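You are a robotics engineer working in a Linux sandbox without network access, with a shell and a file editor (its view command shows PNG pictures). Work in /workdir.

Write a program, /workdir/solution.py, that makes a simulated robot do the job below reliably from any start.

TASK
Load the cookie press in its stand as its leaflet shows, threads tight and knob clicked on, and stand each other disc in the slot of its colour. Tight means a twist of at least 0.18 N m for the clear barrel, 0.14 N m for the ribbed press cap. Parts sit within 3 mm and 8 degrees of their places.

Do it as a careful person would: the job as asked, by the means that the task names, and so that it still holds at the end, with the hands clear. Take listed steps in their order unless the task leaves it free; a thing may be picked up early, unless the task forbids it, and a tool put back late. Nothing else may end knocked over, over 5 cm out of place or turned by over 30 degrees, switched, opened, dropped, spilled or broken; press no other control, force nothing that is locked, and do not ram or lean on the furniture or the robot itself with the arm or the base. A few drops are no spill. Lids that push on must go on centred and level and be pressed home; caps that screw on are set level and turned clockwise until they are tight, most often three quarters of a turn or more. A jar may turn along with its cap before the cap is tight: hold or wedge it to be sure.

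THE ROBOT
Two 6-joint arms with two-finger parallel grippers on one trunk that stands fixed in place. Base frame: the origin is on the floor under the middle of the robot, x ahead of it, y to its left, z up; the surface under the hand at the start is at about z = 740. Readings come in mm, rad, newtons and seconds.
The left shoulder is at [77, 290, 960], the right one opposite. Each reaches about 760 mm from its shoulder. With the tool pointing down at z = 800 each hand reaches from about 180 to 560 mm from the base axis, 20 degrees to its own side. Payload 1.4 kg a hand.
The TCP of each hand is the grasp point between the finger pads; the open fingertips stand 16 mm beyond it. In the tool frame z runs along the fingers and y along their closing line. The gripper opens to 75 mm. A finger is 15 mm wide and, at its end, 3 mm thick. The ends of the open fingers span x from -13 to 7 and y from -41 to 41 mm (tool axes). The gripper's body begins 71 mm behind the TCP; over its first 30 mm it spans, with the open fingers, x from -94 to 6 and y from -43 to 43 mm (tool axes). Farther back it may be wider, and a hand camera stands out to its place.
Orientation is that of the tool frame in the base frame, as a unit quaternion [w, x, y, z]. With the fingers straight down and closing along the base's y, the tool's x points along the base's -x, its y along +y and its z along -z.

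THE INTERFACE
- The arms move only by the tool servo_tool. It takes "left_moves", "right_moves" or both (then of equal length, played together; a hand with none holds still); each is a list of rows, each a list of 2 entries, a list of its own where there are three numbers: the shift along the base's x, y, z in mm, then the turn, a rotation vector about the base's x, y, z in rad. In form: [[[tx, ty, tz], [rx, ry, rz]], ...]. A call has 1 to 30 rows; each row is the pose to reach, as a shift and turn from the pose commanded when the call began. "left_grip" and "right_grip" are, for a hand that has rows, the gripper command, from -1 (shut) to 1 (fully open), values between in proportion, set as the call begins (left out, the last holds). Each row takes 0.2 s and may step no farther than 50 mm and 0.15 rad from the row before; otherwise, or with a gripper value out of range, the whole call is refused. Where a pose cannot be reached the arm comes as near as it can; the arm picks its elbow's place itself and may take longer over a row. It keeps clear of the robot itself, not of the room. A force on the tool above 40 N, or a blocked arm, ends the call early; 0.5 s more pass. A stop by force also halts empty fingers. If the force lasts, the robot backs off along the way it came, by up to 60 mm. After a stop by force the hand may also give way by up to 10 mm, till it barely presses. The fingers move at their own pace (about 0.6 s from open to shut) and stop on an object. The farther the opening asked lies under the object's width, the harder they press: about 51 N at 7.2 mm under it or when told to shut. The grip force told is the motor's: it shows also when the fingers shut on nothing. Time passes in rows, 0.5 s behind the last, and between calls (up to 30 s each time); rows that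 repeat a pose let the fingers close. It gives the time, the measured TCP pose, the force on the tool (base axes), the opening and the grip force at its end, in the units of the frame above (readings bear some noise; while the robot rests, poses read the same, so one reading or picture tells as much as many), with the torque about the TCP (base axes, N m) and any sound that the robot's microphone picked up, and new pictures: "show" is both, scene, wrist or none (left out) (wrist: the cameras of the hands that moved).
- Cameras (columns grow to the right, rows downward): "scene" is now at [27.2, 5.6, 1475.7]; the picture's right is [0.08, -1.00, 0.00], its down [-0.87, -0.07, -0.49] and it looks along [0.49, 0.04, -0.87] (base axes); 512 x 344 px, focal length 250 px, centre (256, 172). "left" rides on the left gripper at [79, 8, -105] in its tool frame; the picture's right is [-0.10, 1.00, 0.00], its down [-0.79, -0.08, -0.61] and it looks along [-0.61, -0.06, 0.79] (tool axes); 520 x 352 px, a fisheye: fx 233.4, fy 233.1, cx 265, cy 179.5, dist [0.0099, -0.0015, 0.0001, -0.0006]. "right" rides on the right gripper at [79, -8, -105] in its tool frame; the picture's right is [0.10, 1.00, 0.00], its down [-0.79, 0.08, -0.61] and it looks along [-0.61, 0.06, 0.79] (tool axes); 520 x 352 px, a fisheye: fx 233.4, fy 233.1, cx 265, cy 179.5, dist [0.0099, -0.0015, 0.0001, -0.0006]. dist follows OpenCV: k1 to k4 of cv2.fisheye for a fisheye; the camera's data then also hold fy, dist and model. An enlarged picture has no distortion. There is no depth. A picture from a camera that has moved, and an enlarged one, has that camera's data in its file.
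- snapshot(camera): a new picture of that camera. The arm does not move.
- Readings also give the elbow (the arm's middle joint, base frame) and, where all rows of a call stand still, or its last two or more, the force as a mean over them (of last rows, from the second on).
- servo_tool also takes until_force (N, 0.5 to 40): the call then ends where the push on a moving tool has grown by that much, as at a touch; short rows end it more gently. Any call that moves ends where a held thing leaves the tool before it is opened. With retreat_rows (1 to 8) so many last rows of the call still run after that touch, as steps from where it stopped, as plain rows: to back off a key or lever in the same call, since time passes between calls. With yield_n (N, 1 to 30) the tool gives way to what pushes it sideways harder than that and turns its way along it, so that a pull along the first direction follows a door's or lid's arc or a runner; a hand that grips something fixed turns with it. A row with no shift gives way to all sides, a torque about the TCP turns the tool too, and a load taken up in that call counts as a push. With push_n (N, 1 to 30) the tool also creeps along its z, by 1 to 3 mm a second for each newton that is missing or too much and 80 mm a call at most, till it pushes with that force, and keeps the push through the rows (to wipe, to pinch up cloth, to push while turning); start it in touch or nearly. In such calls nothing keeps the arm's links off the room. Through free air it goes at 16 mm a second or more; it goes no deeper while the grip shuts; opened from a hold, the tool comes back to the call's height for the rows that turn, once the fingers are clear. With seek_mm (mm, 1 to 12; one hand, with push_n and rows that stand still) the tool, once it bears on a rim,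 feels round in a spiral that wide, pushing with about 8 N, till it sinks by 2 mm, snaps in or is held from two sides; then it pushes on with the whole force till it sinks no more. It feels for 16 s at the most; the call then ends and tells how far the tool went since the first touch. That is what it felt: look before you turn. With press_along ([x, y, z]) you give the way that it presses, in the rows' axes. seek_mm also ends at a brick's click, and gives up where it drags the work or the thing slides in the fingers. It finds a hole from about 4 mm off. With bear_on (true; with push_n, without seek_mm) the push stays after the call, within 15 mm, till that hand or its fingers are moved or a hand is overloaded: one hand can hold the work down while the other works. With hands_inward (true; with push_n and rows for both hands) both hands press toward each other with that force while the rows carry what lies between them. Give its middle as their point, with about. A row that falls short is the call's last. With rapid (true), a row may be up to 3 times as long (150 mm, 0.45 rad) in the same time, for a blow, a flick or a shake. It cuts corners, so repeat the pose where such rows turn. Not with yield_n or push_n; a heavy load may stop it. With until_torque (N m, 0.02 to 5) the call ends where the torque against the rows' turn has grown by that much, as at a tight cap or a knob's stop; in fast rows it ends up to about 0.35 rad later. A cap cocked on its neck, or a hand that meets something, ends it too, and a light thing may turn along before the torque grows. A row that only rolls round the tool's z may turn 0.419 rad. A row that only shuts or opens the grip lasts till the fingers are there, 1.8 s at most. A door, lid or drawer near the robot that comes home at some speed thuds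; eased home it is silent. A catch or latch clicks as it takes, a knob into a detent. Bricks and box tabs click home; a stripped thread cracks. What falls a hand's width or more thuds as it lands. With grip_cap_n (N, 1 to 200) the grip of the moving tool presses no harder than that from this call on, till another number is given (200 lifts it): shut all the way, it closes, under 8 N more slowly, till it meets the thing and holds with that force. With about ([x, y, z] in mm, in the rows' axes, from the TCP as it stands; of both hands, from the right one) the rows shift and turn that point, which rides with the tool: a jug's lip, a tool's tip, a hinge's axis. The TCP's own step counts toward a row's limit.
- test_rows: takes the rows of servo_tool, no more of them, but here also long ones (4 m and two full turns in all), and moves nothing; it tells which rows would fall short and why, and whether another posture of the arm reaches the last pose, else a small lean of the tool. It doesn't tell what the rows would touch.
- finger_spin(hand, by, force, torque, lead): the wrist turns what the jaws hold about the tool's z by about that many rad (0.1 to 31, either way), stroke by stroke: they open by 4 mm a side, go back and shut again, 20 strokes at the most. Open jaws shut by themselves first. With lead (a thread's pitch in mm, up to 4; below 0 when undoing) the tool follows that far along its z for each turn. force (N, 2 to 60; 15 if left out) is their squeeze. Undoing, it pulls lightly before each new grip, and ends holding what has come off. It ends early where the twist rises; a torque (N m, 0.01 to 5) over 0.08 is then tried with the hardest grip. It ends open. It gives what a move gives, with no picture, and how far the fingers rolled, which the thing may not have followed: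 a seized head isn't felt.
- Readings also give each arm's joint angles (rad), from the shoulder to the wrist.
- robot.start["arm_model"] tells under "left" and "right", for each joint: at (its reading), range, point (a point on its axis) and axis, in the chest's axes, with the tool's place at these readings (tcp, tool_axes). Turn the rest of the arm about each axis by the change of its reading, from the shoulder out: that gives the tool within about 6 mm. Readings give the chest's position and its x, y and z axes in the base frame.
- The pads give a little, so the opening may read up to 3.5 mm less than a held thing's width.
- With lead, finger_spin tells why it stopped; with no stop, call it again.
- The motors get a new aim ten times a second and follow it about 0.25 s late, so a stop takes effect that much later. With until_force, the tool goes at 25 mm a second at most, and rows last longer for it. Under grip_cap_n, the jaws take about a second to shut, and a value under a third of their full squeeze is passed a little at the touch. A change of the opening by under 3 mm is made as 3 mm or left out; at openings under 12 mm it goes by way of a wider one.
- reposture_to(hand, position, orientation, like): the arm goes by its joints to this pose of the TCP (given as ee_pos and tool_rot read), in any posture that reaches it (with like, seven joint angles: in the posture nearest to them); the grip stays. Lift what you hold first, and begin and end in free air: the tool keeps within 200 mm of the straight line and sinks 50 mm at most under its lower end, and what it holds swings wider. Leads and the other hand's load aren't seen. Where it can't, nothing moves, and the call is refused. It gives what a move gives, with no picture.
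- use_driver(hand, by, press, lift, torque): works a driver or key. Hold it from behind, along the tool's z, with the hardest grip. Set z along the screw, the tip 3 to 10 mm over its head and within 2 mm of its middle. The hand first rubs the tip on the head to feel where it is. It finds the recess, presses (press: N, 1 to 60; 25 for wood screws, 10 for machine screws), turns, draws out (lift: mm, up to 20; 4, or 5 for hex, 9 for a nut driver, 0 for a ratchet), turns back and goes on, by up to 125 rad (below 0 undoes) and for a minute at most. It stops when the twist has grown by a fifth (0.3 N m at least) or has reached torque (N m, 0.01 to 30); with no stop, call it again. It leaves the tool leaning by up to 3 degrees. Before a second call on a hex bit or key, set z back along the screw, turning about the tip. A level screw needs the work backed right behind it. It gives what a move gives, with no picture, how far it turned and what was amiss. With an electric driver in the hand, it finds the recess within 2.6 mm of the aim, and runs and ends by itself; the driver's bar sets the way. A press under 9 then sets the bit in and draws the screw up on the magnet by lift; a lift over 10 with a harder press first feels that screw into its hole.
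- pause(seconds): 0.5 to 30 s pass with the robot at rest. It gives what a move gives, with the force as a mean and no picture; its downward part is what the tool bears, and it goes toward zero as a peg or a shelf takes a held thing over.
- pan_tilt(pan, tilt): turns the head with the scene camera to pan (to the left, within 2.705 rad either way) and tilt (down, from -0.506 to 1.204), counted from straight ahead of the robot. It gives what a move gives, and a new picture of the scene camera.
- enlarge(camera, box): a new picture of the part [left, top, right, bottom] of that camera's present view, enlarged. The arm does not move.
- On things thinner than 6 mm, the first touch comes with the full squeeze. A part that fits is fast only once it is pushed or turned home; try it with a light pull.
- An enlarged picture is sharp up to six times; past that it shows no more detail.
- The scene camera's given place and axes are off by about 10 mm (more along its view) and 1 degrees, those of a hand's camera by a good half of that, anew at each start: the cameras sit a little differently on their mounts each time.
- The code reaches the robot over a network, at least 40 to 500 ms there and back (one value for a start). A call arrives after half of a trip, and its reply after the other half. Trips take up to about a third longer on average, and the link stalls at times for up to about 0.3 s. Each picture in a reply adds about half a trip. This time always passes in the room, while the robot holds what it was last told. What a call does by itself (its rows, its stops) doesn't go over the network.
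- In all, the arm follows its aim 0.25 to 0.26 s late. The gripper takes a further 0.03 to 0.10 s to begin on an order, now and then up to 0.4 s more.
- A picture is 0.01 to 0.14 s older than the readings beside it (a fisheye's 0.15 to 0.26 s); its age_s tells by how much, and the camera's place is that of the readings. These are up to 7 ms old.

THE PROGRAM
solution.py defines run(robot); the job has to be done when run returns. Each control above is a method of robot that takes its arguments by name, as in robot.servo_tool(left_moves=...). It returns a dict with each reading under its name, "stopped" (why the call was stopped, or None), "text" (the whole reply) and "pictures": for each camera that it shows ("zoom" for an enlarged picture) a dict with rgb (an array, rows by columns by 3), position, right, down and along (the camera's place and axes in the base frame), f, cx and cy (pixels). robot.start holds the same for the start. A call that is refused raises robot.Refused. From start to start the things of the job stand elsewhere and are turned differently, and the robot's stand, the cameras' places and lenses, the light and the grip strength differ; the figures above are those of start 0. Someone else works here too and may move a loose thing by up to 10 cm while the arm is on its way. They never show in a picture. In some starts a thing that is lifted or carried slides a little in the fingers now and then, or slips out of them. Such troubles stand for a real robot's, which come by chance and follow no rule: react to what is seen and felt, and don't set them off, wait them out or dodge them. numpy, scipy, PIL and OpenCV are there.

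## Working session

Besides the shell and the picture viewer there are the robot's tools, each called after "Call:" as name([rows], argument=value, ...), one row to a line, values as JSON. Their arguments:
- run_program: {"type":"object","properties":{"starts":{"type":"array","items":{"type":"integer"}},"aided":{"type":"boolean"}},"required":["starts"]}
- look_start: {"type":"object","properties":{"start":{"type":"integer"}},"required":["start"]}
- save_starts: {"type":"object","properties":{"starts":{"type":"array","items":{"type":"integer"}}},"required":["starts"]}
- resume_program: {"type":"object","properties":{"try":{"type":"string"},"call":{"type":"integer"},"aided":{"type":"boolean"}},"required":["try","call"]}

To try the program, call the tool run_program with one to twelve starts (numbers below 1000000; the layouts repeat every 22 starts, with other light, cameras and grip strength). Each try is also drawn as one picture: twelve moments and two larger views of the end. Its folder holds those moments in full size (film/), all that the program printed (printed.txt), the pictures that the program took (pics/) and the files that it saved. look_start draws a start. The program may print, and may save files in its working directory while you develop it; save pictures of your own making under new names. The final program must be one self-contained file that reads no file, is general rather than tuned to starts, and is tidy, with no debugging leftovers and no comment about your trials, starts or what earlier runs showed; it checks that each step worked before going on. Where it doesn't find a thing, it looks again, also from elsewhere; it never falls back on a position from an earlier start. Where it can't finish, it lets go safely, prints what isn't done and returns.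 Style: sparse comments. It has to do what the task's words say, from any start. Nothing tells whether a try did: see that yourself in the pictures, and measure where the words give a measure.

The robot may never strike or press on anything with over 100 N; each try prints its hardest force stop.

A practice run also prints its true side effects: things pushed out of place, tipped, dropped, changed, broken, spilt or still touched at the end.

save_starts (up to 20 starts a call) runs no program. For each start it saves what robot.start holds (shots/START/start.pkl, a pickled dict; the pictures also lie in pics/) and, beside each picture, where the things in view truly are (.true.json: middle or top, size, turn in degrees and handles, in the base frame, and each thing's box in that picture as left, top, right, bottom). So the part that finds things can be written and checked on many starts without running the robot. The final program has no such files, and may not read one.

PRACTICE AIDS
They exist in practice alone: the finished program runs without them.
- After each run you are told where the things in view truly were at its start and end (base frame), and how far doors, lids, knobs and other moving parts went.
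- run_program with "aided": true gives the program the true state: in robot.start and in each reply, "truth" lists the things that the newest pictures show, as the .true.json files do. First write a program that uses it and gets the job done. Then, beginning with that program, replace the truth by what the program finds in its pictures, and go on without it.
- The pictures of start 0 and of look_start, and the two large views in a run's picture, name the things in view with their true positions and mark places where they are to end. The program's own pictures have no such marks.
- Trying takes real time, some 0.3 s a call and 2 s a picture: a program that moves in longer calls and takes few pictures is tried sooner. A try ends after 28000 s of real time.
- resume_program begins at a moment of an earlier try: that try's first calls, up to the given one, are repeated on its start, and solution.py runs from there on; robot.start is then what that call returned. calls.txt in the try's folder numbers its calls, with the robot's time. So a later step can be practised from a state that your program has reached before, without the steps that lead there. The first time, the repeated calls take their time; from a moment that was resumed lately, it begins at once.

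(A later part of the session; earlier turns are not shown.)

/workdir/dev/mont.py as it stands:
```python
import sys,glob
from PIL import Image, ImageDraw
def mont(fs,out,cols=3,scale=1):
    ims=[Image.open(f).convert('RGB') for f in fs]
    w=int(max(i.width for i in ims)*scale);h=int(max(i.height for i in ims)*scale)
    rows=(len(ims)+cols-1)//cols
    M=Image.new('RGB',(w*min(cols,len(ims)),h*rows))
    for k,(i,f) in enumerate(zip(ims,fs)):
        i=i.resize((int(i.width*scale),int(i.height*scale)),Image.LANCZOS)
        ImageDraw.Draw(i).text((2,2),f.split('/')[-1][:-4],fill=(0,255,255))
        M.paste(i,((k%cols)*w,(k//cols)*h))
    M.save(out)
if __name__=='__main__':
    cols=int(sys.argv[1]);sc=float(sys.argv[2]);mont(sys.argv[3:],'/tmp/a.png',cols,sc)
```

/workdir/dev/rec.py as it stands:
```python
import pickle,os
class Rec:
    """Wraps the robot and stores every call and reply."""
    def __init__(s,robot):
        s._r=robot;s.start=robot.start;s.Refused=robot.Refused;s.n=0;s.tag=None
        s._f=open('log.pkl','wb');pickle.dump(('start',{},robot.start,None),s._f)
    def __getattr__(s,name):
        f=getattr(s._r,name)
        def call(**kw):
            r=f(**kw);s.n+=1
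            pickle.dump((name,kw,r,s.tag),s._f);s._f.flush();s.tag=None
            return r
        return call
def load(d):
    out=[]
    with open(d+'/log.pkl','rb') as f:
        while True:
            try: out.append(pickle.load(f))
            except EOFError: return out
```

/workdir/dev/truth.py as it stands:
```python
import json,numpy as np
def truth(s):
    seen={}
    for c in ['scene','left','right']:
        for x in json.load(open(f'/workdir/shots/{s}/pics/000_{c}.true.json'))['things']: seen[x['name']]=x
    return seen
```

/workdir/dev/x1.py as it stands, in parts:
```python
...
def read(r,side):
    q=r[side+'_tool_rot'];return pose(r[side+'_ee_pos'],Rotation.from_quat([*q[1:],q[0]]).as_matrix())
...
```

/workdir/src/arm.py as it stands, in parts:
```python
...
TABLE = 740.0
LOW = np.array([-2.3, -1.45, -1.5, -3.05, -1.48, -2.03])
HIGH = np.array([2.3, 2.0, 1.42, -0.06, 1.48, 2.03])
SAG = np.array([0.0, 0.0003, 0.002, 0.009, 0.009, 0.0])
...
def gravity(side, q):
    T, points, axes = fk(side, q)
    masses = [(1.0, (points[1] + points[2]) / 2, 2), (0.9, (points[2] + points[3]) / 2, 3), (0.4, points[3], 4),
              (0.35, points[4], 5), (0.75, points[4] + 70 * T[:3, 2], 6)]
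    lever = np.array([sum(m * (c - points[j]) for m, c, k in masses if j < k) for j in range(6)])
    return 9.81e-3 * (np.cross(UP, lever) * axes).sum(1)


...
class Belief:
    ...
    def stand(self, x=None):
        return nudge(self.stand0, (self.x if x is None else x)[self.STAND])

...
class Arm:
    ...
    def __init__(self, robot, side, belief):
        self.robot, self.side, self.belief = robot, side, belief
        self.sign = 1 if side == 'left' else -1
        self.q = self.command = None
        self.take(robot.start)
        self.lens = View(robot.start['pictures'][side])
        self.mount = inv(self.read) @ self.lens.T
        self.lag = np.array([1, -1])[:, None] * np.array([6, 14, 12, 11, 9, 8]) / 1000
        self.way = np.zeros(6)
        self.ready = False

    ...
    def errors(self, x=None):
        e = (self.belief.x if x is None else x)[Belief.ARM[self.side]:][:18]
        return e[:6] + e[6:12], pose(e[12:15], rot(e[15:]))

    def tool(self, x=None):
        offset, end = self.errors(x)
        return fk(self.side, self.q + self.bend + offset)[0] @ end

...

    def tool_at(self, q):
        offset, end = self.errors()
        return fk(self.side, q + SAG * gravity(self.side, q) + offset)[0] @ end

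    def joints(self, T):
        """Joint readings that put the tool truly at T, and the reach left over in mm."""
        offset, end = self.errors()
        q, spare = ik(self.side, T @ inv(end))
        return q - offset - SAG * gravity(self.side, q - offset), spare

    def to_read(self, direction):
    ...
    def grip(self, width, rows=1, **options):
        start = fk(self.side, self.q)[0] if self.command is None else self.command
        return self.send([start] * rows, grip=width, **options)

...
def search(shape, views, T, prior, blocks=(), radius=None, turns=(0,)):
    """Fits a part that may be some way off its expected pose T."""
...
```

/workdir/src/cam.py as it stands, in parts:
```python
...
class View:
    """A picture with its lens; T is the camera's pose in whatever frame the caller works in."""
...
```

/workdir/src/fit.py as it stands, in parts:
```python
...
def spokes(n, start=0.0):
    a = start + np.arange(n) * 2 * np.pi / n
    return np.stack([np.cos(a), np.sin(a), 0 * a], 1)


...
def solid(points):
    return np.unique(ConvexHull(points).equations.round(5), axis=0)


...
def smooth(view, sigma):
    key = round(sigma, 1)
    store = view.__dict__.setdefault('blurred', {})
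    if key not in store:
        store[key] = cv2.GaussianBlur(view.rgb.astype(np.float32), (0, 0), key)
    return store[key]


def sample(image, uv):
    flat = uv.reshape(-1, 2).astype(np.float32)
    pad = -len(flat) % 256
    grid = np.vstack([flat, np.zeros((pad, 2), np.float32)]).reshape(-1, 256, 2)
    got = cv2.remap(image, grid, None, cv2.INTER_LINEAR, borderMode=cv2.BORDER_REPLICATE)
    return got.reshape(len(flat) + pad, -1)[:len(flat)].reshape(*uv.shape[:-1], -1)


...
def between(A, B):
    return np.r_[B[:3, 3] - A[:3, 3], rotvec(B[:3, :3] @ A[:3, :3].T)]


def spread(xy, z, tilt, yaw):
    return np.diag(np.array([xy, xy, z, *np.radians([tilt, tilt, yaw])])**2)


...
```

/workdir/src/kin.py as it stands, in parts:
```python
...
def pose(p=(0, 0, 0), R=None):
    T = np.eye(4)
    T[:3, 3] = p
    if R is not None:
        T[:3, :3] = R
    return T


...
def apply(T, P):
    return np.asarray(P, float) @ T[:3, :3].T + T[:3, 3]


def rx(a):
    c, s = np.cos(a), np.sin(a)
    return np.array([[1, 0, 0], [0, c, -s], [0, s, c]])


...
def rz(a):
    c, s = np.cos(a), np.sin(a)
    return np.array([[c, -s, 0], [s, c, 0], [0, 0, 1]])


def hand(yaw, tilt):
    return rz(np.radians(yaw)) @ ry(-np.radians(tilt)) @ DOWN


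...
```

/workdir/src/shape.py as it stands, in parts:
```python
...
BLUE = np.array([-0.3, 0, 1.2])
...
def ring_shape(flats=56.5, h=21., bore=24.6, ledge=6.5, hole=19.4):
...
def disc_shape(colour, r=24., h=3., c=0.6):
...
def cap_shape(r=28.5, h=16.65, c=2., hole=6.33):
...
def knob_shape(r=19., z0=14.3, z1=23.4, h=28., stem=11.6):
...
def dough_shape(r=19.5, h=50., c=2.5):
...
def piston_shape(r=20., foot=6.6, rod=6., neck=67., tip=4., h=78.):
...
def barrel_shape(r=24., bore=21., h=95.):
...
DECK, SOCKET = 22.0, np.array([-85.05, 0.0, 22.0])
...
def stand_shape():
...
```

View /tmp/a.png

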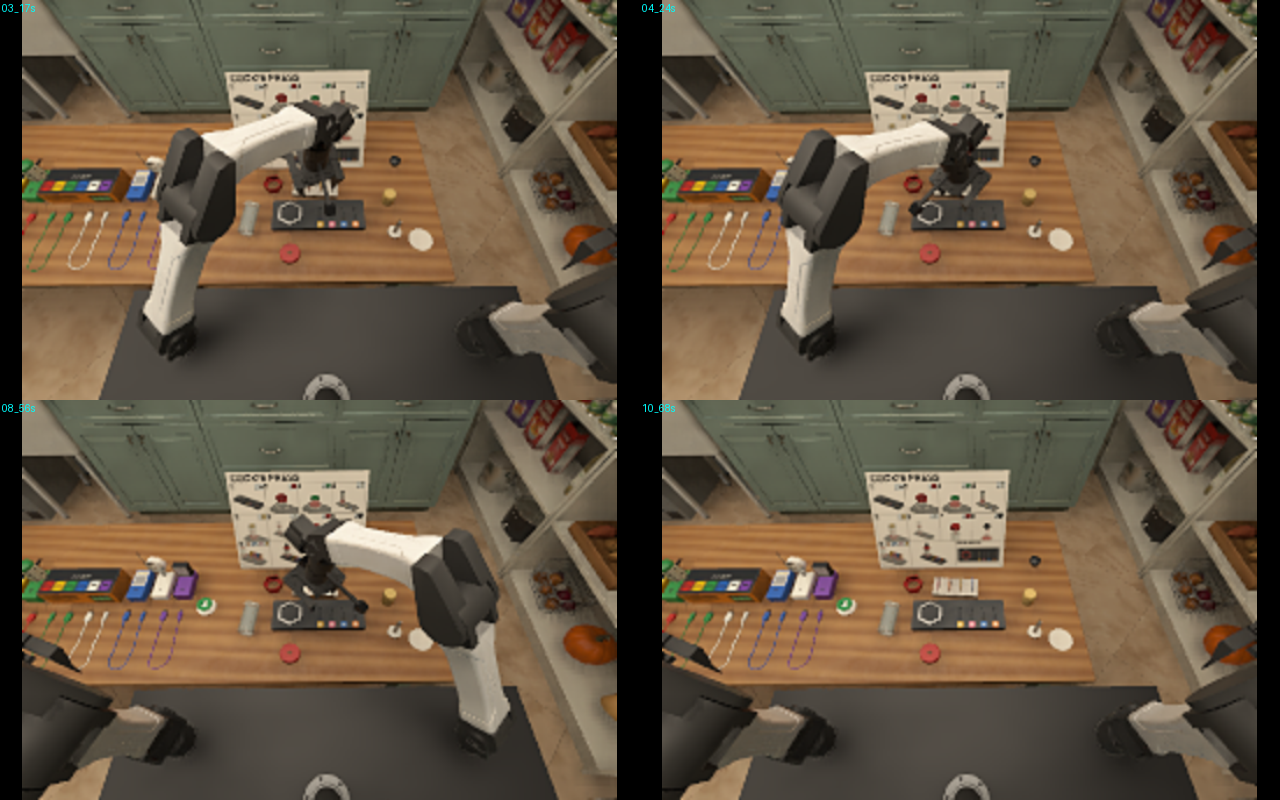

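```bash
cd /workdir; python3 - <<'E'
import sys;sys.path[:0]=['/workdir/src','/workdir/dev']
from truth import truth
for s in (1,15,20):
    for k,v in truth(s).items():
        if s==15 or 'leaf' in k: print(s,k,{a:b for a,b in v.items() if a not in('name','box')})
E
ls runs/008_start16/pics | head -80; cat runs/008_start16/printed.txt | head -30
```

```text
15 slate press stand {'centre': [405.0, 15.0, 755.0], 'size': [280.0, 96.0, 30.0], 'yaw': -90.0, 'tilt': 0, 'foot_top_z': [740.0, 770.0]}
15 nozzle ring {'centre': [522.0, 163.0, 750.0], 'size': [57.0, 65.0, 21.0], 'yaw': 11.0, 'tilt': 0, 'foot_top_z': [740.0, 761.0]}
15 tree disc {'centre': [444.0, 370.0, 759.0], 'size': [48.0, 48.0, 3.0], 'yaw': -91.0, 'tilt': 0, 'foot_top_z': [758.0, 761.0]}
15 chilled dough log {'centre': [457.0, -205.0, 765.0], 'size': [39.0, 39.0, 50.0], 'yaw': -154.0, 'tilt': 0, 'foot_top_z': [740.0, 790.0]}
15 press piston {'centre': [349.0, -212.0, 779.0], 'size': [40.0, 40.0, 78.0], 'yaw': -101.0, 'tilt': 0, 'foot_top_z': [740.0, 818.0]}
15 star disc {'centre': [505.0, 5.0, 769.0], 'size': [48.0, 48.0, 3.0], 'yaw': -4.0, 'tilt': 90, 'foot_top_z': [745.0, 793.0]}
15 heart disc {'centre': [510.0, 77.0, 769.0], 'size': [48.0, 48.0, 3.0], 'yaw': -4.0, 'tilt': 90, 'foot_top_z': [745.0, 793.0]}
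15 fish disc {'centre': [503.0, -31.0, 769.0], 'size': [48.0, 48.0, 3.0], 'yaw': -4.0, 'tilt': 90, 'foot_top_z': [745.0, 793.0]}
15 shell disc {'centre': [508.0, 41.0, 769.0], 'size': [48.0, 48.0, 3.0], 'yaw': -4.0, 'tilt': 90, 'foot_top_z': [745.0, 793.0]}
15 clear barrel {'centre': [390.0, 223.0, 764.0], 'size': [48.0, 48.0, 95.0], 'yaw': 174.0, 'tilt': 90, 'foot_top_z': [740.0, 788.0]}
15 ribbed press cap {'centre': [285.0, 96.0, 748.0], 'size': [58.0, 58.0, 17.0], 'yaw': 103.0, 'tilt': 0, 'foot_top_z': [740.0, 757.0]}
15 black palm knob {'centre': [608.0, -249.0, 754.0], 'size': [38.0, 38.0, 28.0], 'yaw': -66.0, 'tilt': 0, 'foot_top_z': [740.0, 768.0]}
15 dough coaster {'centre': [325.0, -285.0, 742.0], 'size': [68.0, 68.0, 4.0], 'yaw': 90.0, 'tilt': 0, 'foot_top_z': [740.0, 744.0]}
15 white disc holder {'centre': [507.0, 23.0, 749.0], 'size': [144.0, 64.0, 18.0], 'yaw': -94.0, 'tilt': 0, 'foot_top_z': [740.0, 758.0]}
15 disc rest {'centre': [444.0, 370.0, 749.0], 'size': [60.0, 60.0, 18.0], 'yaw': 89.0, 'tilt': 0, 'foot_top_z': [740.0, 758.0]}
15 purple round plug {'centre': [413.0, 444.0, 746.0], 'size': [12.0, 12.0, 44.0], 'yaw': -90.0, 'tilt': 90, 'foot_top_z': [740.0, 752.0]}
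000_left.json
000_left.png
000_right.json
000_right.png
000_scene.json
000_scene.png
004_scene.json
004_scene.png
010_left.json
010_left.png
011_zoom.json
011_zoom.png
015_left.json
015_left.png
016_zoom.json
016_zoom.png
020_left.json
020_left.png
021_zoom.json
021_zoom.png
025_left.json
025_left.png
026_zoom.json
026_zoom.png
030_left.json
030_left.png
031_zoom.json
031_zoom.png
039_left.json
039_left.png
040_zoom.json
040_zoom.png
041_left.json
041_left.png
042_zoom.json
042_zoom.png
043_left.json
043_left.png
045_zoom.json
045_zoom.png
046_left.json
046_left.png
047_zoom.json
047_zoom.png
052_right.json
052_right.png
053_zoom.json
053_zoom.png
057_right.json
057_right.png
058_zoom.json
058_zoom.png
063_right.json
063_right.png
064_zoom.json
064_zoom.png
069_right.json
069_right.png
070_zoom.json
070_zoom.png
074_right.json
074_right.png
075_zoom.json
075_zoom.png
079_right.json
079_right.png
080_zoom.json
080_zoom.png
086_right.json
086_right.png
087_zoom.json
087_zoom.png
088_right.json
088_right.png
089_zoom.json
089_zoom.png
090_right.json
090_right.png
091_zoom.json
091_zoom.png
skip [572. 207. 880.] [-1.79681619e-01  1.28442554e+00 -1.33062532e+00  4.61997743e-02
 -0.00000000e+00 -1.22845145e-17] -51.24855624771385
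skip [572. 207. 795.] [-1.79681619e-01  1.43334546e+00 -1.33062532e+00 -1.02720140e-01
 -0.00000000e+00 -1.22845145e-17] -33.320970431143905
skip [562.  -5. 880.] [-5.45966889e-01  1.31437924e+00 -1.33062532e+00  1.62460788e-02
 -0.00000000e+00 -1.28577230e-17] -115.8169082959048
skip [562.  -5. 814.] [-5.45966889e-01  1.41776397e+00 -1.33062532e+00 -8.71386472e-02
 -0.00000000e+00 -1.28577230e-17] -102.38131743669476
skip [548.8451217  -12.20757775 880.        ] [-0.66245032  1.28199769 -1.33062532 -0.22183442  0.55470932  1.08624837] -20.17796353106246
skip [548.8451217  -12.20757775 814.        ] [-0.66245032  1.40362038 -1.33062532 -0.34345711  0.55470932  1.08624837] -5.233193301267306
skip [ 572. -293.  880.] [ 1.36710232e-02  1.28022007e+00 -1.33062532e+00  5.04052502e-02
 -0.00000000e+00  1.39984778e-17] -43.262838068661495
skip [ 572. -293.  793.] [ 1.36710232e-02  1.43489764e+00 -1.33062532e+00 -1.04272323e-01
 -0.00000000e+00  1.39984778e-17] -24.796250650900447
skip [ 583. -154.  880.] [ 2.72228395e-01  1.29526911e+00 -1.33062532e+00  3.53562074e-02
 -0.00000000e+00 -2.10010428e-17] -72.98063296916553
skip [ 583. -154.  844.] [ 2.72228395e-01  1.35498497e+00 -1.33062532e+00 -2.43596535e-02
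 -0.00000000e+00 -2.10010428e-17] -64.22132834617435
```

```bash
cd /workdir; python3 dev/mont.py 4 0.9 $(ls runs/008_start16/pics/*zoom.png | head -16)
```

```text
(no output)
```

View /tmp/a.png

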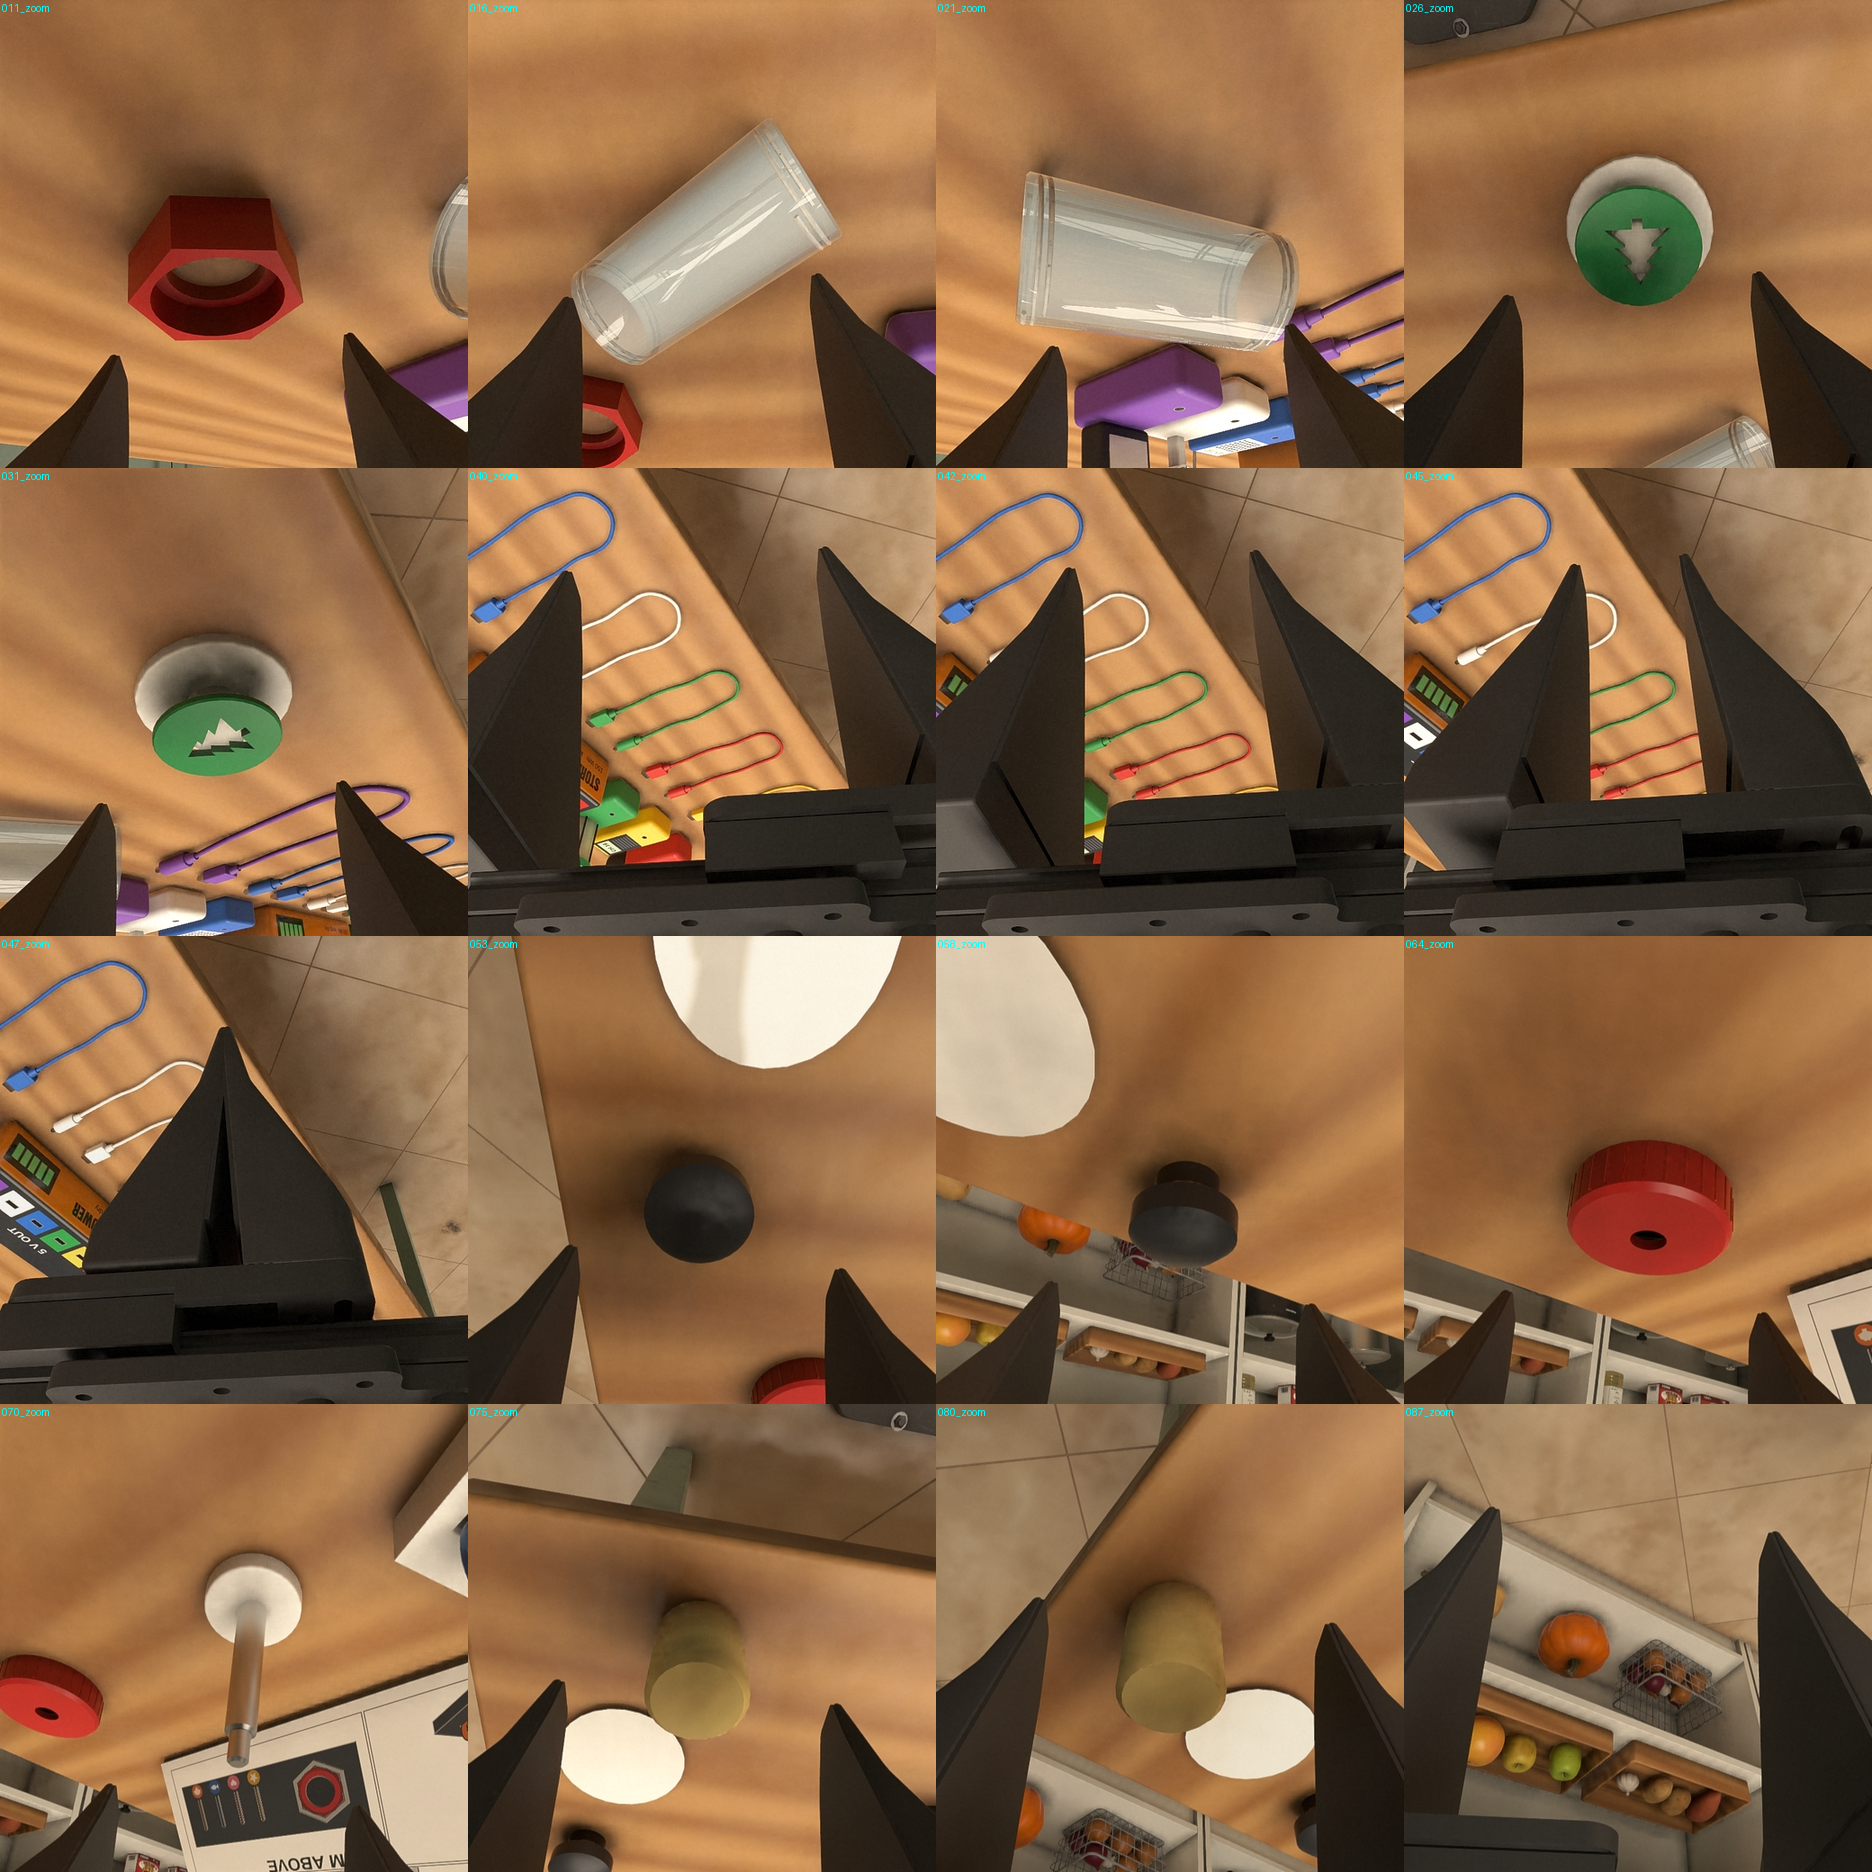

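```bash
cd /workdir; cat > src/world.py <<'E'
from arm import *
from functools import lru_cache


def shell(r, z0, z1, gap=7.0):
    """Points over the side and top of an upright cylinder."""
    rings = [(r, z) for z in np.linspace(z0, z1, int((z1 - z0) / gap) + 2)] + [(a, z1) for a in np.arange(0, r - 3, gap)]
    return np.vstack([spokes(int(6.3 * a / gap) + 1) * a + z * UP for a, z in rings])


def lattice(low, high, gap):
    axes = [np.linspace(a, b, int(np.ceil((b - a) / gap)) + 1) for a, b in zip(low, high)]
    return np.stack(np.meshgrid(*axes), -1).reshape(-1, 3)


FACE = np.array([(x, z) for z in np.arange(15.35, -8, -0.5)
                 for x in np.arange(4.75, np.interp(z, [-34, 1, 15.6], [-49, -21.3, -6]), -0.5)])


class Grip:
    """A way to hold a part: the tool's pose in the part's frame, and the width between the pads."""

    def __init__(self, G, width, tilt, kind):
        self.G, self.width, self.tilt, self.kind = G, width, tilt, kind


def from_above(width, low, high, tilt):
    """The pads hold an upright part between two heights, their lowest corner at low."""
    R = hand(0, tilt)
    P = FACE[:, :1] * R[:, 0] + FACE[:, 1:] * R[:, 2]
    z = low + 0.25 - P[:, 2].min()
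    touching = P[P[:, 2] + z <= min(high, low + 9)]
    return Grip(pose([-touching[:, 0].mean(), 0, z], R), width, tilt, 'above')


def from_side(width, z, tilt):
    R = hand(0, tilt)
    return Grip(pose(z * UP - R @ [-1, 0, 8], R), width, tilt, 'side')


def by_faces(depth):
    return Grip(pose([24 - depth + 15.6, 0, 1.5], np.array([[0, 0, -1], [-1, 0, 0], [0, 1, 0]])), 3.0, 0, 'faces')


class Part:
    def __init__(self, name, shape, radius, height, grips, force, points=None, turns=24, flips=False):
        self.name, self.shape, self.radius, self.height = name, shape, radius, height
        self.grips, self.force = grips, force
        self.points = shell(radius, 0, height) if points is None else points
        self.body = np.vstack([spokes(12) * radius * 1.02 + z * UP for z in (0, height)])
        self.planes = solid(self.body)
        self.likes = [pose(R=rz(2 * np.pi * k / turns)) for k in range(turns)]
        if flips:
            self.likes += [S @ pose(height * UP, rx(np.pi)) for S in self.likes]
        self.T, self.home = None, False

    def centre(self, T=None):
        return apply(self.T if T is None else T, self.height / 2 * UP)


TILTS = (0, 8, 16, 24, 32, 40, 48, -12)
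SPARES = {'star disc': WARM, 'heart disc': BLUE, 'fish disc': COOL, 'shell disc': WARM}


def make_parts():
    def above(width, low, high):
        return [from_above(width, low, high, t) for t in TILTS]

    def aside(width, z):
        return [from_side(width, z, t) for t in (-62, -54, -46, 46, 54, 62)]

    parts = [
        Part('nozzle ring', ring_shape(), 32, 21, above(56.5, 10.5, 21), 25, turns=6),
        Part('tree disc', disc_shape(GREEN), 24, 3, above(48, 0.3, 3), 12),
        Part('clear barrel', barrel_shape(), 24, 95, above(48, 74, 95) + aside(48, 66), 25, flips=True),
        Part('dough log', dough_shape(), 19.5, 50, above(39, 38, 47), 5, flips=True),
        Part('piston', piston_shape(), 20, 78, above(12, 53, 67), 25, np.vstack([shell(20, 0, 7), shell(6, 7, 78)])),
        Part('press cap', cap_shape(), 28.5, 16.65, above(57, 3, 14.5), 25),
        Part('palm knob', knob_shape(), 19, 28, above(38, 12.5, 23.4), 40)]
    parts += [Part(name, disc_shape(colour), 24, 3, [by_faces(13)], 20, flips=True) for name, colour in SPARES.items()]
    for part in parts:
        part.grips = [g for g in part.grips]
    return {p.name: p for p in parts}


def box(x, y, z):
    return np.array([(a, b, c) for a in x for b in y for c in z], float)


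class Hull:
    """Convex pieces, for quick distances to points."""

    def __init__(self, pieces):
        planes = [solid(p) for p in pieces]
        self.planes, self.first = np.vstack(planes), np.cumsum([0] + [len(p) for p in planes[:-1]])
        self.corners = np.vstack(pieces)

    def distance(self, P):
        return np.maximum.reduceat(P @ self.planes[:, :3].T + self.planes[:, 3], self.first, axis=1).min(initial=99)


@lru_cache(None)
def hand_hull(width):
    sections = [(15.6, -6, 3), (1, -21.5, 5), (-11, -31, 7), (-34, -49, 15.5), (-71, -90, 30)]
    pieces = [np.vstack([box((back, 5), (k * width / 2, k * (width / 2 + thick)), (z,)) for z, back, thick in pair])
              for k in (-1, 1) for pair in (sections[:2], sections[1:4], sections[3:])]
    return Hull(pieces + [box((-100, 12), (-52, 52), (-135, -65)), box((-85, -3), (-42, 42), (-205, -135)),
                          box((55, 103), (-32, 32), (-138, -86)), box((0, 60), (-24, 24), (-150, -100))])


class World:
    """Where everything is, as far as it is known."""

    def __init__(self, belief):
        self.belief, self.parts = belief, make_parts()
        self.fixtures = {'robot': np.vstack([lattice((160, -430, 760), (160, 430, 895), 15),
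                                             lattice((0, -430, 895), (160, 430, 895), 20)])}
        self.stand_points = np.vstack([lattice((-140, -48, DECK), (140, 48, DECK), 8),
                                       spokes(36) * 36 + SOCKET + 8 * UP])
        self.holder = None

    def obstacles(self, *leave):
        clouds = list(self.fixtures.values()) + [apply(self.belief.stand(), self.stand_points)]
        if self.holder is not None:
            clouds.append(apply(self.holder, lattice((-72, -32, 18), (72, 32, 18), 8)))
        return np.vstack(clouds + [apply(p.T, p.points) for p in self.parts.values()
                                   if p.T is not None and p not in leave])


def clearance(side, q, T, width, points, load=None):
    """Room between the obstacles and an arm whose tool is at T. load is a held part with its pose in the tool."""
    hull = hand_hull(int(width))
    near = points[np.abs(points - apply(T, (-20, 0, -60))).max(1) < 260]
    P = apply(inv(T), near)
    heights = apply(T, hull.corners)[:, 2] - TABLE
    room = [hull.distance(P[np.abs(P - (0, 0, -95)).max(1) < 150]), heights[hull.corners[:, 2] < -20].min()]
    if heights.min() < -0.6:
        return heights.min()
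    joints = fk(side, q)[1]
    for centre in (joints[3], joints[4], 0.7 * joints[3] + 0.3 * joints[2]):
        room.append(np.linalg.norm(near - centre, axis=1).min(initial=199) - 48)
    if load is not None:
        part, H = load
        P = apply(inv(H), P)
        P = P[np.abs(P).max(1) < 140]
        room += [(P @ part.planes[:, :3].T + part.planes[:, 3]).max(1).min(initial=99),
                 apply(T @ H, part.body)[:, 2].min() - TABLE]
    return min(room)


def strain(q, spare):
    """How awkward a posture is; infinite if it can't be taken."""
    margin = np.minimum(q - LOW, HIGH - q).min()
    if spare < 5 or margin < 0.04:
        return np.inf
    return (max(55 - spare, 0) / 25)**2 + (max(0.2 - margin, 0) / 0.12)**2 + 0.25 * q[5]**2 + 0.8 * q[4]**2


def opening_for(grip):
    return min(75.0, grip.width + 19)


def pose_cost(arm, T, width, points, rise, limit=np.inf):
    """The cost of having the tool at T and of coming down to it from rise above."""
    if T[2, 2] > -0.35:
        return np.inf
    stops = [(S, *arm.joints(S, rough=True)) for S in (T, pose(rise * UP) @ T)]
    cost = max(strain(q, spare) for _, q, spare in stops) + 3 * T[2, 1]**2
    if cost >= limit:
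        return np.inf
    room = min(clearance(arm.side, q, S, width, points) for S, q, _ in stops)
    return np.inf if room < 2.5 else cost + (max(13 - room, 0) / 5)**2


def best_pose(arm, poses, width, points, rise):
    best = np.inf, None
    for T in poses:
        cost = pose_cost(arm, T, width, points, rise, best[0])
        if cost < best[0]:
            best = cost, T
    return best


def raised(arm, T, z):
    """Joint readings for the tool at height z or higher over T, drawn toward the shoulder where it must be."""
    inward = (SH[arm.side] - T[:3, 3]) * [1, 1, 0]
    for back in (0, 30, 60, 100, 150, 200):
        q, spare = arm.joints(pose(max(z - T[2, 3], 0) * UP + back * inward / np.linalg.norm(inward)) @ T, rough=True)
        q = np.clip(q, LOW + 0.04, HIGH - 0.04)
        if spare > 12:
            break
    return q


def route(arm, goal, width, points, load=None):
    """Joint stops that bring the arm to the goal clear of everything, or None."""
    def room(q):
        return clearance(arm.side, q, arm.tool_at(q, rough=True), width, points, load)

    def free(stops):
        fine = [q for a, b in zip([arm.q] + stops, stops) for q in np.linspace(a, b, int(np.abs(b - a).max() / 0.04) + 2)[1:]]
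        spots = np.array([arm.tool_at(q, rough=True)[:3, 3] for q in fine])
        needs = np.minimum(22, np.minimum(*(r - 1 + 0.2 * np.linalg.norm(spots - T[:3, 3], axis=1) for r, T in ends)))
        return all(room(fine[i]) >= needs[i] for i in np.argsort(np.arange(len(fine)) % 4, kind='stable'))

    ends = [(room(q), arm.tool_at(q, rough=True)) for q in (arm.q, goal)]
    options = [[]]
    for z in (830, 860, 895, 935, 980, 1030):
        a, b = (raised(arm, T, z) for _, T in ends)
        middle = raised(arm, arm.tool_at((arm.q + goal) / 2, rough=True), z)
        options += [[middle], [a], [b], [a, b], [a, middle, b]]
    rng = np.random.default_rng(0)
    for _ in range(60):
        a, b = (raised(arm, T, T[2, 3] + rng.uniform(0, 90)) for _, T in ends)
        options.append([a, np.clip((a + b) / 2 + [0, -0.5, 0, 0, 0, 0] + rng.normal(0, 0.25, 6), LOW + 0.1, HIGH - 0.1), b])
    return next((via + [goal] for via in options if free(via + [goal])), None)
E
python3 - <<'E'
s=open('/workdir/src/arm.py').read()
s=s.replace('''    def tool_at(self, q):
        offset, end = self.errors()
        return fk(self.side, q + SAG * gravity(self.side, q) + offset)[0] @ end

    def joints(self, T):
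        """Joint readings that put the tool truly at T, and the reach left over in mm."""
        offset, end = self.errors()
        q, spare = ik(self.side, T @ inv(end))
        return q - offset - SAG * gravity(self.side, q - offset), spare
''','''    def tool_at(self, q, rough=False):
        offset, end = self.errors()
        return fk(self.side, q + (self.bend if rough else SAG * gravity(self.side, q)) + offset)[0] @ end

    def joints(self, T, rough=False):
        """Joint readings that put the tool truly at T, and the reach left over in mm."""
        offset, end = self.errors()
        q, spare = ik(self.side, T @ inv(end))
        return q - offset - (self.bend if rough else SAG * gravity(self.side, q - offset)), spare
''')
open('/workdir/src/arm.py','w').write(s)
E
python3 - <<'E'
import json,glob
for s in range(22):
    for f in glob.glob(f'/workdir/shots/{s}/pics/*.true.json'):
        for x in json.load(open(f))['things']:
            if 'leaf' in x['name']: print(s,x['centre'],x['size'],x['yaw'],x['tilt'],x['foot_top_z']);break
        else: continue
        break
import sys;sys.path[:0]=['/workdir/dev']
from truth import truth
print([ (k,v['centre'],v['size']) for k,v in truth(1).items()][14:])
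for s in range(22):
    t=truth(s);print(s,[n for n in('slate press stand','nozzle ring','tree disc','clear barrel','chilled dough log','press piston','ribbed press cap','black palm knob','white disc holder','star disc','heart disc','fish disc','shell disc') if n not in t],end=';')
E
```

```text
5 [714.0, -58.0, 873.0] [420.0, 193.0, 265.0] -93.0 0 [740.0, 1005.0]
10 [698.0, -29.0, 873.0] [420.0, 193.0, 265.0] -86.0 0 [740.0, 1005.0]Traceback (most recent call last):
  File "<stdin>", line 10, in <module>
KeyError: 'size'
```

```bash
cd /workdir; cat > dev/sv0.py <<'E'
import sys;sys.path[:0]=['/workdir/src','/workdir/dev']
from world import *
from rec import load
from truth import truth
from PIL import Image
rows=[]
for s in (1,6,12,17):
    L=load(f'/workdir/runs/009_start{s}')
    z=[r['pictures']['zoom'] for n,kw,r,t in L if n=='enlarge' and kw['camera']=='scene']
    v=View(z[1]);tab=np.median(sample(smooth(View(z[0]),1),View(z[0]).px(lattice((250,-300,740),(600,300,740),10))),0);print(s,tab)
    l=np.log((smooth(v,.6)+6)/(tab+6));u,b,w=l[...,0]-l[...,1],l[...,2]-l[...,1],l[...,1]
    g=lambda a,k:np.repeat(np.clip(128+a*k,0,255)[...,None],3,2).astype(np.uint8)
    rows.append(np.hstack([x[40:300,:400] for x in (v.rgb,g(u,400),g(b,250),g(w,100))]))
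Image.fromarray(np.vstack(rows)).save('/tmp/a.png')
E
python3 dev/sv0.py
```

```text
1 [181.48947 131.24463  84.84393]
6 [183.85535 136.53014  93.13047]
12 [170.17331 121.45044  83.27034]
17 [149.01521  112.492966  77.98814 ]
```

View /tmp/a.png

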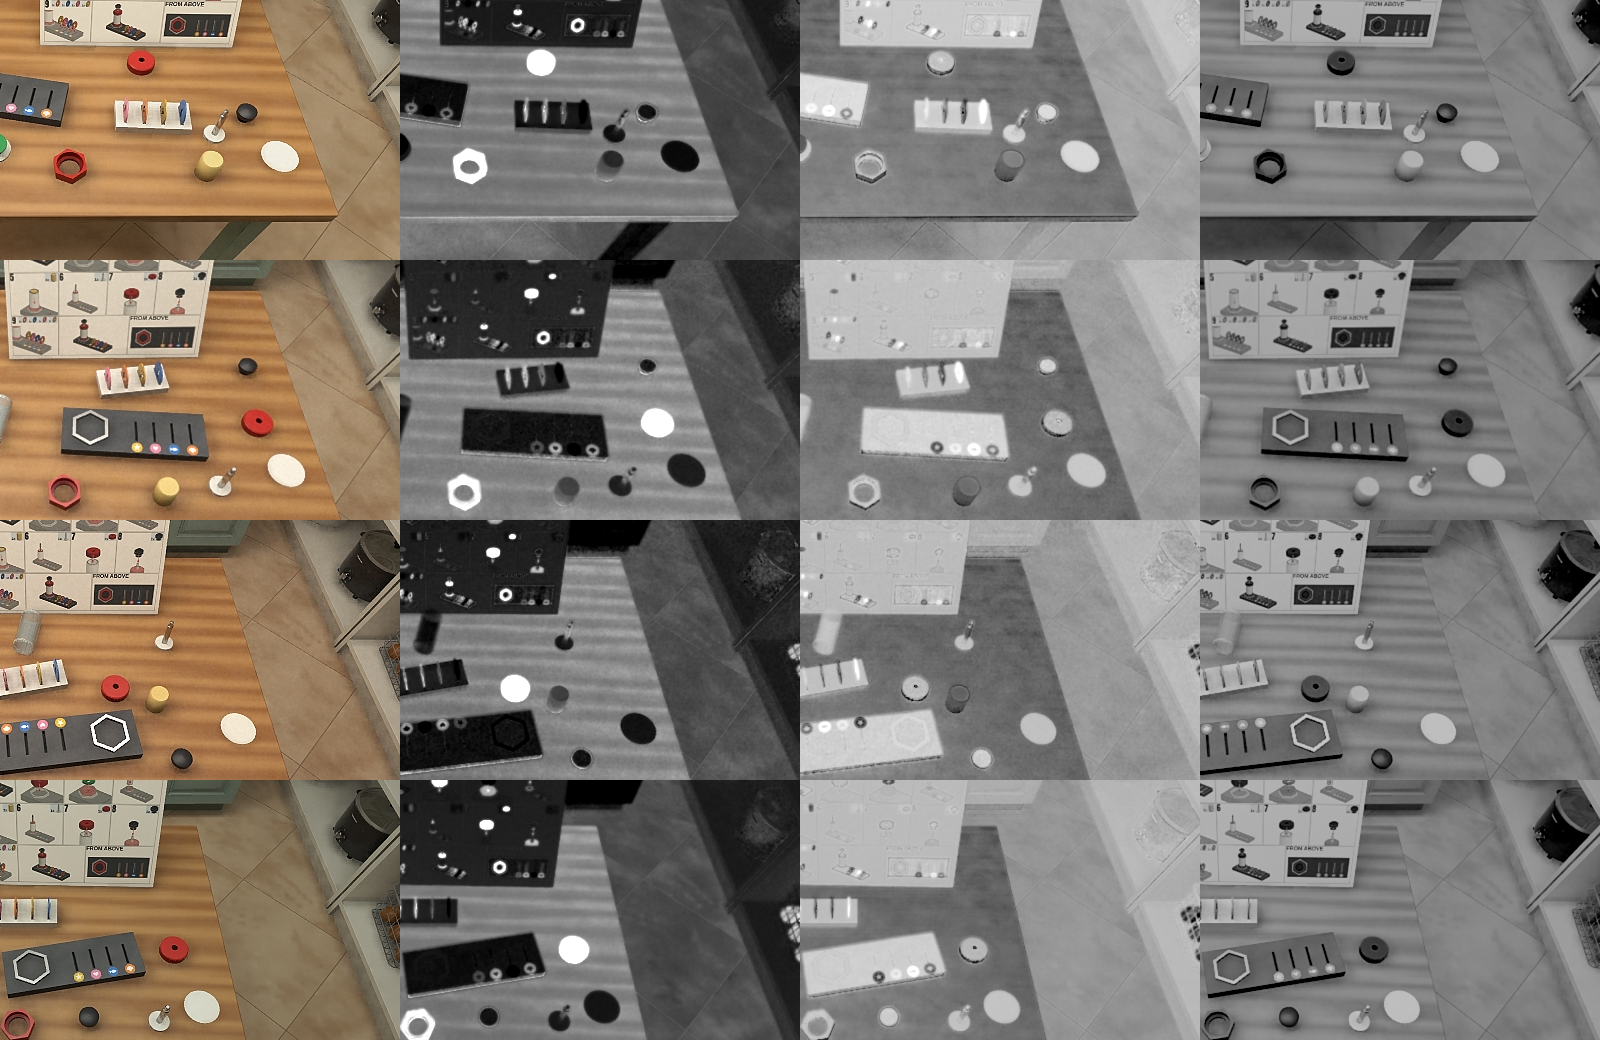

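```bash
cd /workdir; cat > dev/sv1.py <<'E'
import sys;sys.path[:0]=['/workdir/src','/workdir/dev']
from world import *
from rec import load
from truth import truth
np.set_printoptions(precision=2,suppress=True,linewidth=200,sign=' ')
parts=make_parts();S=stand_shape()
names={'nozzle ring':'nozzle ring','tree disc':'tree disc','clear barrel':'clear barrel','dough log':'chilled dough log','piston':'press piston','press cap':'ribbed press cap','palm knob':'black palm knob'}
def tpose(t,h):
    R=rz(np.radians(t['yaw']))@rx(np.radians(t['tilt']));return pose(np.array(t['centre'])-R[:,2]*h/2,R)
stats={}
for s in (1,2,3,4,6,8,9,12,14,17,20,21):
    L=load(f'/workdir/runs/009_start{s}');tr=truth(s)
    z=[View(r['pictures']['zoom']) for n,kw,r,t in L if n=='enlarge' and kw['camera']=='scene']
    grid=lattice((250,-350,740),(650,350,740),8)
    def cols(P):
        out=[]
        for v in z:
            uv=v.px(P);ok=(uv>2).all(1)&(uv<[v.w-3,v.h-3]).all(1)
            if ok.any(): out.append(sample(smooth(v,.8),uv[ok]))
        l=np.log(np.vstack(out)+8);return np.c_[l[:,0]-l[:,1],l[:,2]-l[:,1],l[:,1]]
    c=cols(grid);tab=np.median(c,0)
    c2=cols(lattice((250,-350,740),(900,350,740),5));neu=np.median(c2[(c2[:,2]>tab[2]+.2)&(c2[:,1]>tab[1]+.15)],0)
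    a=(tab-neu)[:2];k=a@a
    f=lambda c:np.c_[(c[:,:2]-neu[:2])@a/k,(c[:,:2]-neu[:2])@[-a[1],a[0]]/k,c[:,2]-tab[2]]
    print(s,tab,neu)
    T0=tpose(tr['slate press stand'],30);fx=max((search(S,[v],T0,spread(20,10,1,2)) for v in z),key=lambda f:f.count);D=pose(fx.T[:3,3]-T0[:3,3])
    def add(n,P): stats.setdefault(n,[]).append(np.percentile(f(cols(P)),[15,50,85],axis=0))
    add('table',grid);add('slate',apply(fx.T,lattice((-40,-20,22),(130,40,22),7)))
    add('holder',apply(D@tpose(tr['white disc holder'],18),lattice((-66,-30,18),(66,30,18),6)))
    add('floor',lattice((300,-640,740),(600,-600,740),10))
    for n,tn in names.items():
        p=parts[n];T=D@tpose(tr[tn],p.height)
        g=max((search(p.shape,[v],T,spread(6,2,1,5),radius=14) for v in z),key=lambda f:f.count)
        P={'nozzle ring':spokes(30)*27+[0,0,19],'tree disc':spokes(30)*19+[0,0,3],'clear barrel':lattice((-12,-12,15),(12,12,80),6),'dough log':lattice((-9,-9,10),(9,9,48),4),'piston':spokes(30)*14+[0,0,6],'press cap':spokes(30)*17+[0,0,16],'palm knob':lattice((-10,-10,20),(10,10,20),3)}[n]
        add(n,apply(g.T,P))
        if g.support<.5: print('  ',n,round(g.support,2),g.count,between(T,g.T)[:3])
for n,v in stats.items():
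    v=np.array(v);print(f'{n:14s}',' | '.join(f'{v[:,0,j].min():.2f} {v[:,1,j].min():.2f} [{np.median(v[:,1,j]):.2f}] {v[:,1,j].max():.2f} {v[:,2,j].max():.2f}' for j in range(3)))
E
python3 dev/sv1.py
```

```text
1 [ 0.28 -0.39  4.9 ] [ 0.06 -0.11  5.36]Traceback (most recent call last):
  File "/workdir/dev/sv1.py", line 29, in <module>
    add('holder',apply(D@tpose(tr['white disc holder'],18),lattice((-66,-30,18),(66,30,18),6)))
                               ~~^^^^^^^^^^^^^^^^^^^^^
KeyError: 'white disc holder'
```

```bash
cd /workdir; cat > dev/truth.py <<'E'
import json,numpy as np,os,glob
from rec import load
from kin import *
def truth(s):
    s%=22;f=f'/workdir/dev/truth_{s}.json'
    if os.path.exists(f): return json.load(open(f))
    seen={}
    for d in glob.glob(f'/workdir/runs/0[01][089]_start{s}'):
        for n,kw,r,t in load(d):
            for x in r.get('truth') or []: seen.setdefault(x['name'],x)
    for c in ['scene','left','right']:
        for x in json.load(open(f'/workdir/shots/{s}/pics/000_{c}.true.json'))['things']: seen[x['name']]=x
    json.dump(seen,open(f,'w'));return seen
def tpose(t,h):
    R=rz(np.radians(t['yaw']))@rx(np.radians(t['tilt']));return pose(np.array(t['centre'])-R[:,2]*h/2,R)
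TN={'dough log':'chilled dough log','piston':'press piston','press cap':'ribbed press cap','palm knob':'black palm knob','stand':'slate press stand','holder':'white disc holder'}
E
python3 - <<'E'
import sys;sys.path[:0]=['/workdir/src','/workdir/dev']
from truth import truth
for s in range(22):
    t=truth(s);print(s,[n for n in('slate press stand','nozzle ring','tree disc','clear barrel','chilled dough log','press piston','ribbed press cap','black palm knob','white disc holder','star disc','heart disc','fish disc','shell disc') if n not in t],end=';')
E
sed -i "s/^    add('holder'/    if 'white disc holder' in tr: add('holder'/; s/^        p=parts\[n\];T=D/        if tn not in tr: continue\n        p=parts[n];T=D/" dev/sv1.py; python3 dev/sv1.py
```

```text
0 [];1 ['white disc holder'];2 [];3 [];4 [];5 [];6 [];7 [];8 [];9 [];10 [];11 ['white disc holder'];12 [];13 ['white disc holder'];14 [];15 [];16 [];17 [];18 [];19 [];20 [];21 [];1 [ 0.28 -0.39  4.9 ] [ 0.06 -0.11  5.36]
   clear barrel 0.14 27 [-9.36 -5.81 -0.67]
2 [ 0.27 -0.4   5.05] [ 0.05 -0.13  5.47]
   clear barrel 0.1 19 [-0.46 -6.84 -0.15]
3 [ 0.28 -0.38  4.85] [ 0.05 -0.11  5.32]
   clear barrel 0.05 10 [-2.94 -0.26 -0.2 ]
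4 [ 0.27 -0.36  4.83] [ 0.05 -0.1   5.26]
   clear barrel 0.15 29 [ -0.29 -11.03  -0.66]
6 [ 0.29 -0.38  4.95] [ 0.06 -0.1   5.35]
   clear barrel 0.08 15 [ 4.82  2.63  0.38]
8 [ 0.3  -0.4   4.96] [ 0.07 -0.13  5.38]
   clear barrel 0.15 25 [ 5.93 -8.93  0.23]
9 [ 0.26 -0.39  4.98] [ 0.04 -0.11  5.4 ]
   clear barrel 0.25 48 [ 6.29 -0.3   0.29]
12 [ 0.31 -0.4   4.87] [ 0.08 -0.12  5.3 ]
   clear barrel 0.36 51 [-1.28 15.01 -0.06]
14 [ 0.27 -0.4   4.81] [ 0.05 -0.11  5.27]
   clear barrel 0.08 16 [ 0.11 -1.8  -0.03]
17 [ 0.25 -0.37  4.8 ] [ 0.03 -0.11  5.24]
   clear barrel 0.07 13 [-6.56  7.68  0.01]
20 [ 0.27 -0.37  4.82] [ 0.05 -0.1   5.19]
   clear barrel 0.17 32 [ -2.95 -10.36  -0.53]
21 [ 0.31 -0.39  4.8 ] [ 0.08 -0.14  5.19]
   clear barrel 0.17 33 [ 3.33 -6.3   0.  ]
table          -0.11 1.00 [1.01] 1.02 1.22 | -0.08 -0.00 [0.01] 0.01 0.09 | -0.59 -0.00 [0.00] 0.00 0.33
slate          -0.29 -0.26 [-0.25] -0.21 -0.18 | -0.03 -0.00 [0.04] 0.08 0.10 | -0.42 -0.34 [-0.27] -0.22 -0.18
floor          -0.02 0.02 [0.35] 0.55 1.24 | -0.05 -0.03 [-0.03] 0.00 0.17 | -0.61 -0.35 [0.02] 0.26 0.30
nozzle ring    0.91 0.94 [1.55] 1.90 2.01 | 1.03 1.15 [1.69] 1.97 2.13 | -0.81 -0.69 [-0.53] -0.14 -0.12
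tree disc      -0.53 -0.46 [-0.34] -0.27 -0.10 | -2.51 -2.47 [-1.76] -1.49 -1.45 | 0.22 0.23 [0.29] 0.32 0.33
clear barrel   -0.25 -0.14 [-0.07] 0.09 1.13 | -0.10 -0.06 [-0.03] 0.00 0.07 | -0.19 0.08 [0.14] 0.23 0.46
dough log      0.65 0.79 [0.91] 1.06 1.25 | -0.54 -0.48 [-0.44] -0.41 -0.37 | -0.03 0.29 [0.44] 0.48 0.52
piston         -0.29 -0.20 [-0.09] -0.06 0.08 | -0.03 -0.03 [-0.00] 0.04 0.05 | 0.30 0.50 [0.53] 0.57 0.60
press cap      1.04 1.07 [1.73] 2.13 2.16 | 1.45 1.49 [2.18] 2.51 2.54 | -0.83 -0.78 [-0.58] -0.20 -0.18
palm knob      -0.25 -0.22 [-0.21] -0.18 -0.16 | -0.01 0.01 [0.05] 0.10 0.12 | -0.83 -0.55 [-0.52] -0.42 -0.22
holder         -0.21 -0.07 [-0.03] -0.01 0.73 | -0.02 -0.00 [0.02] 0.06 0.30 | -0.33 0.31 [0.41] 0.42 0.53
```

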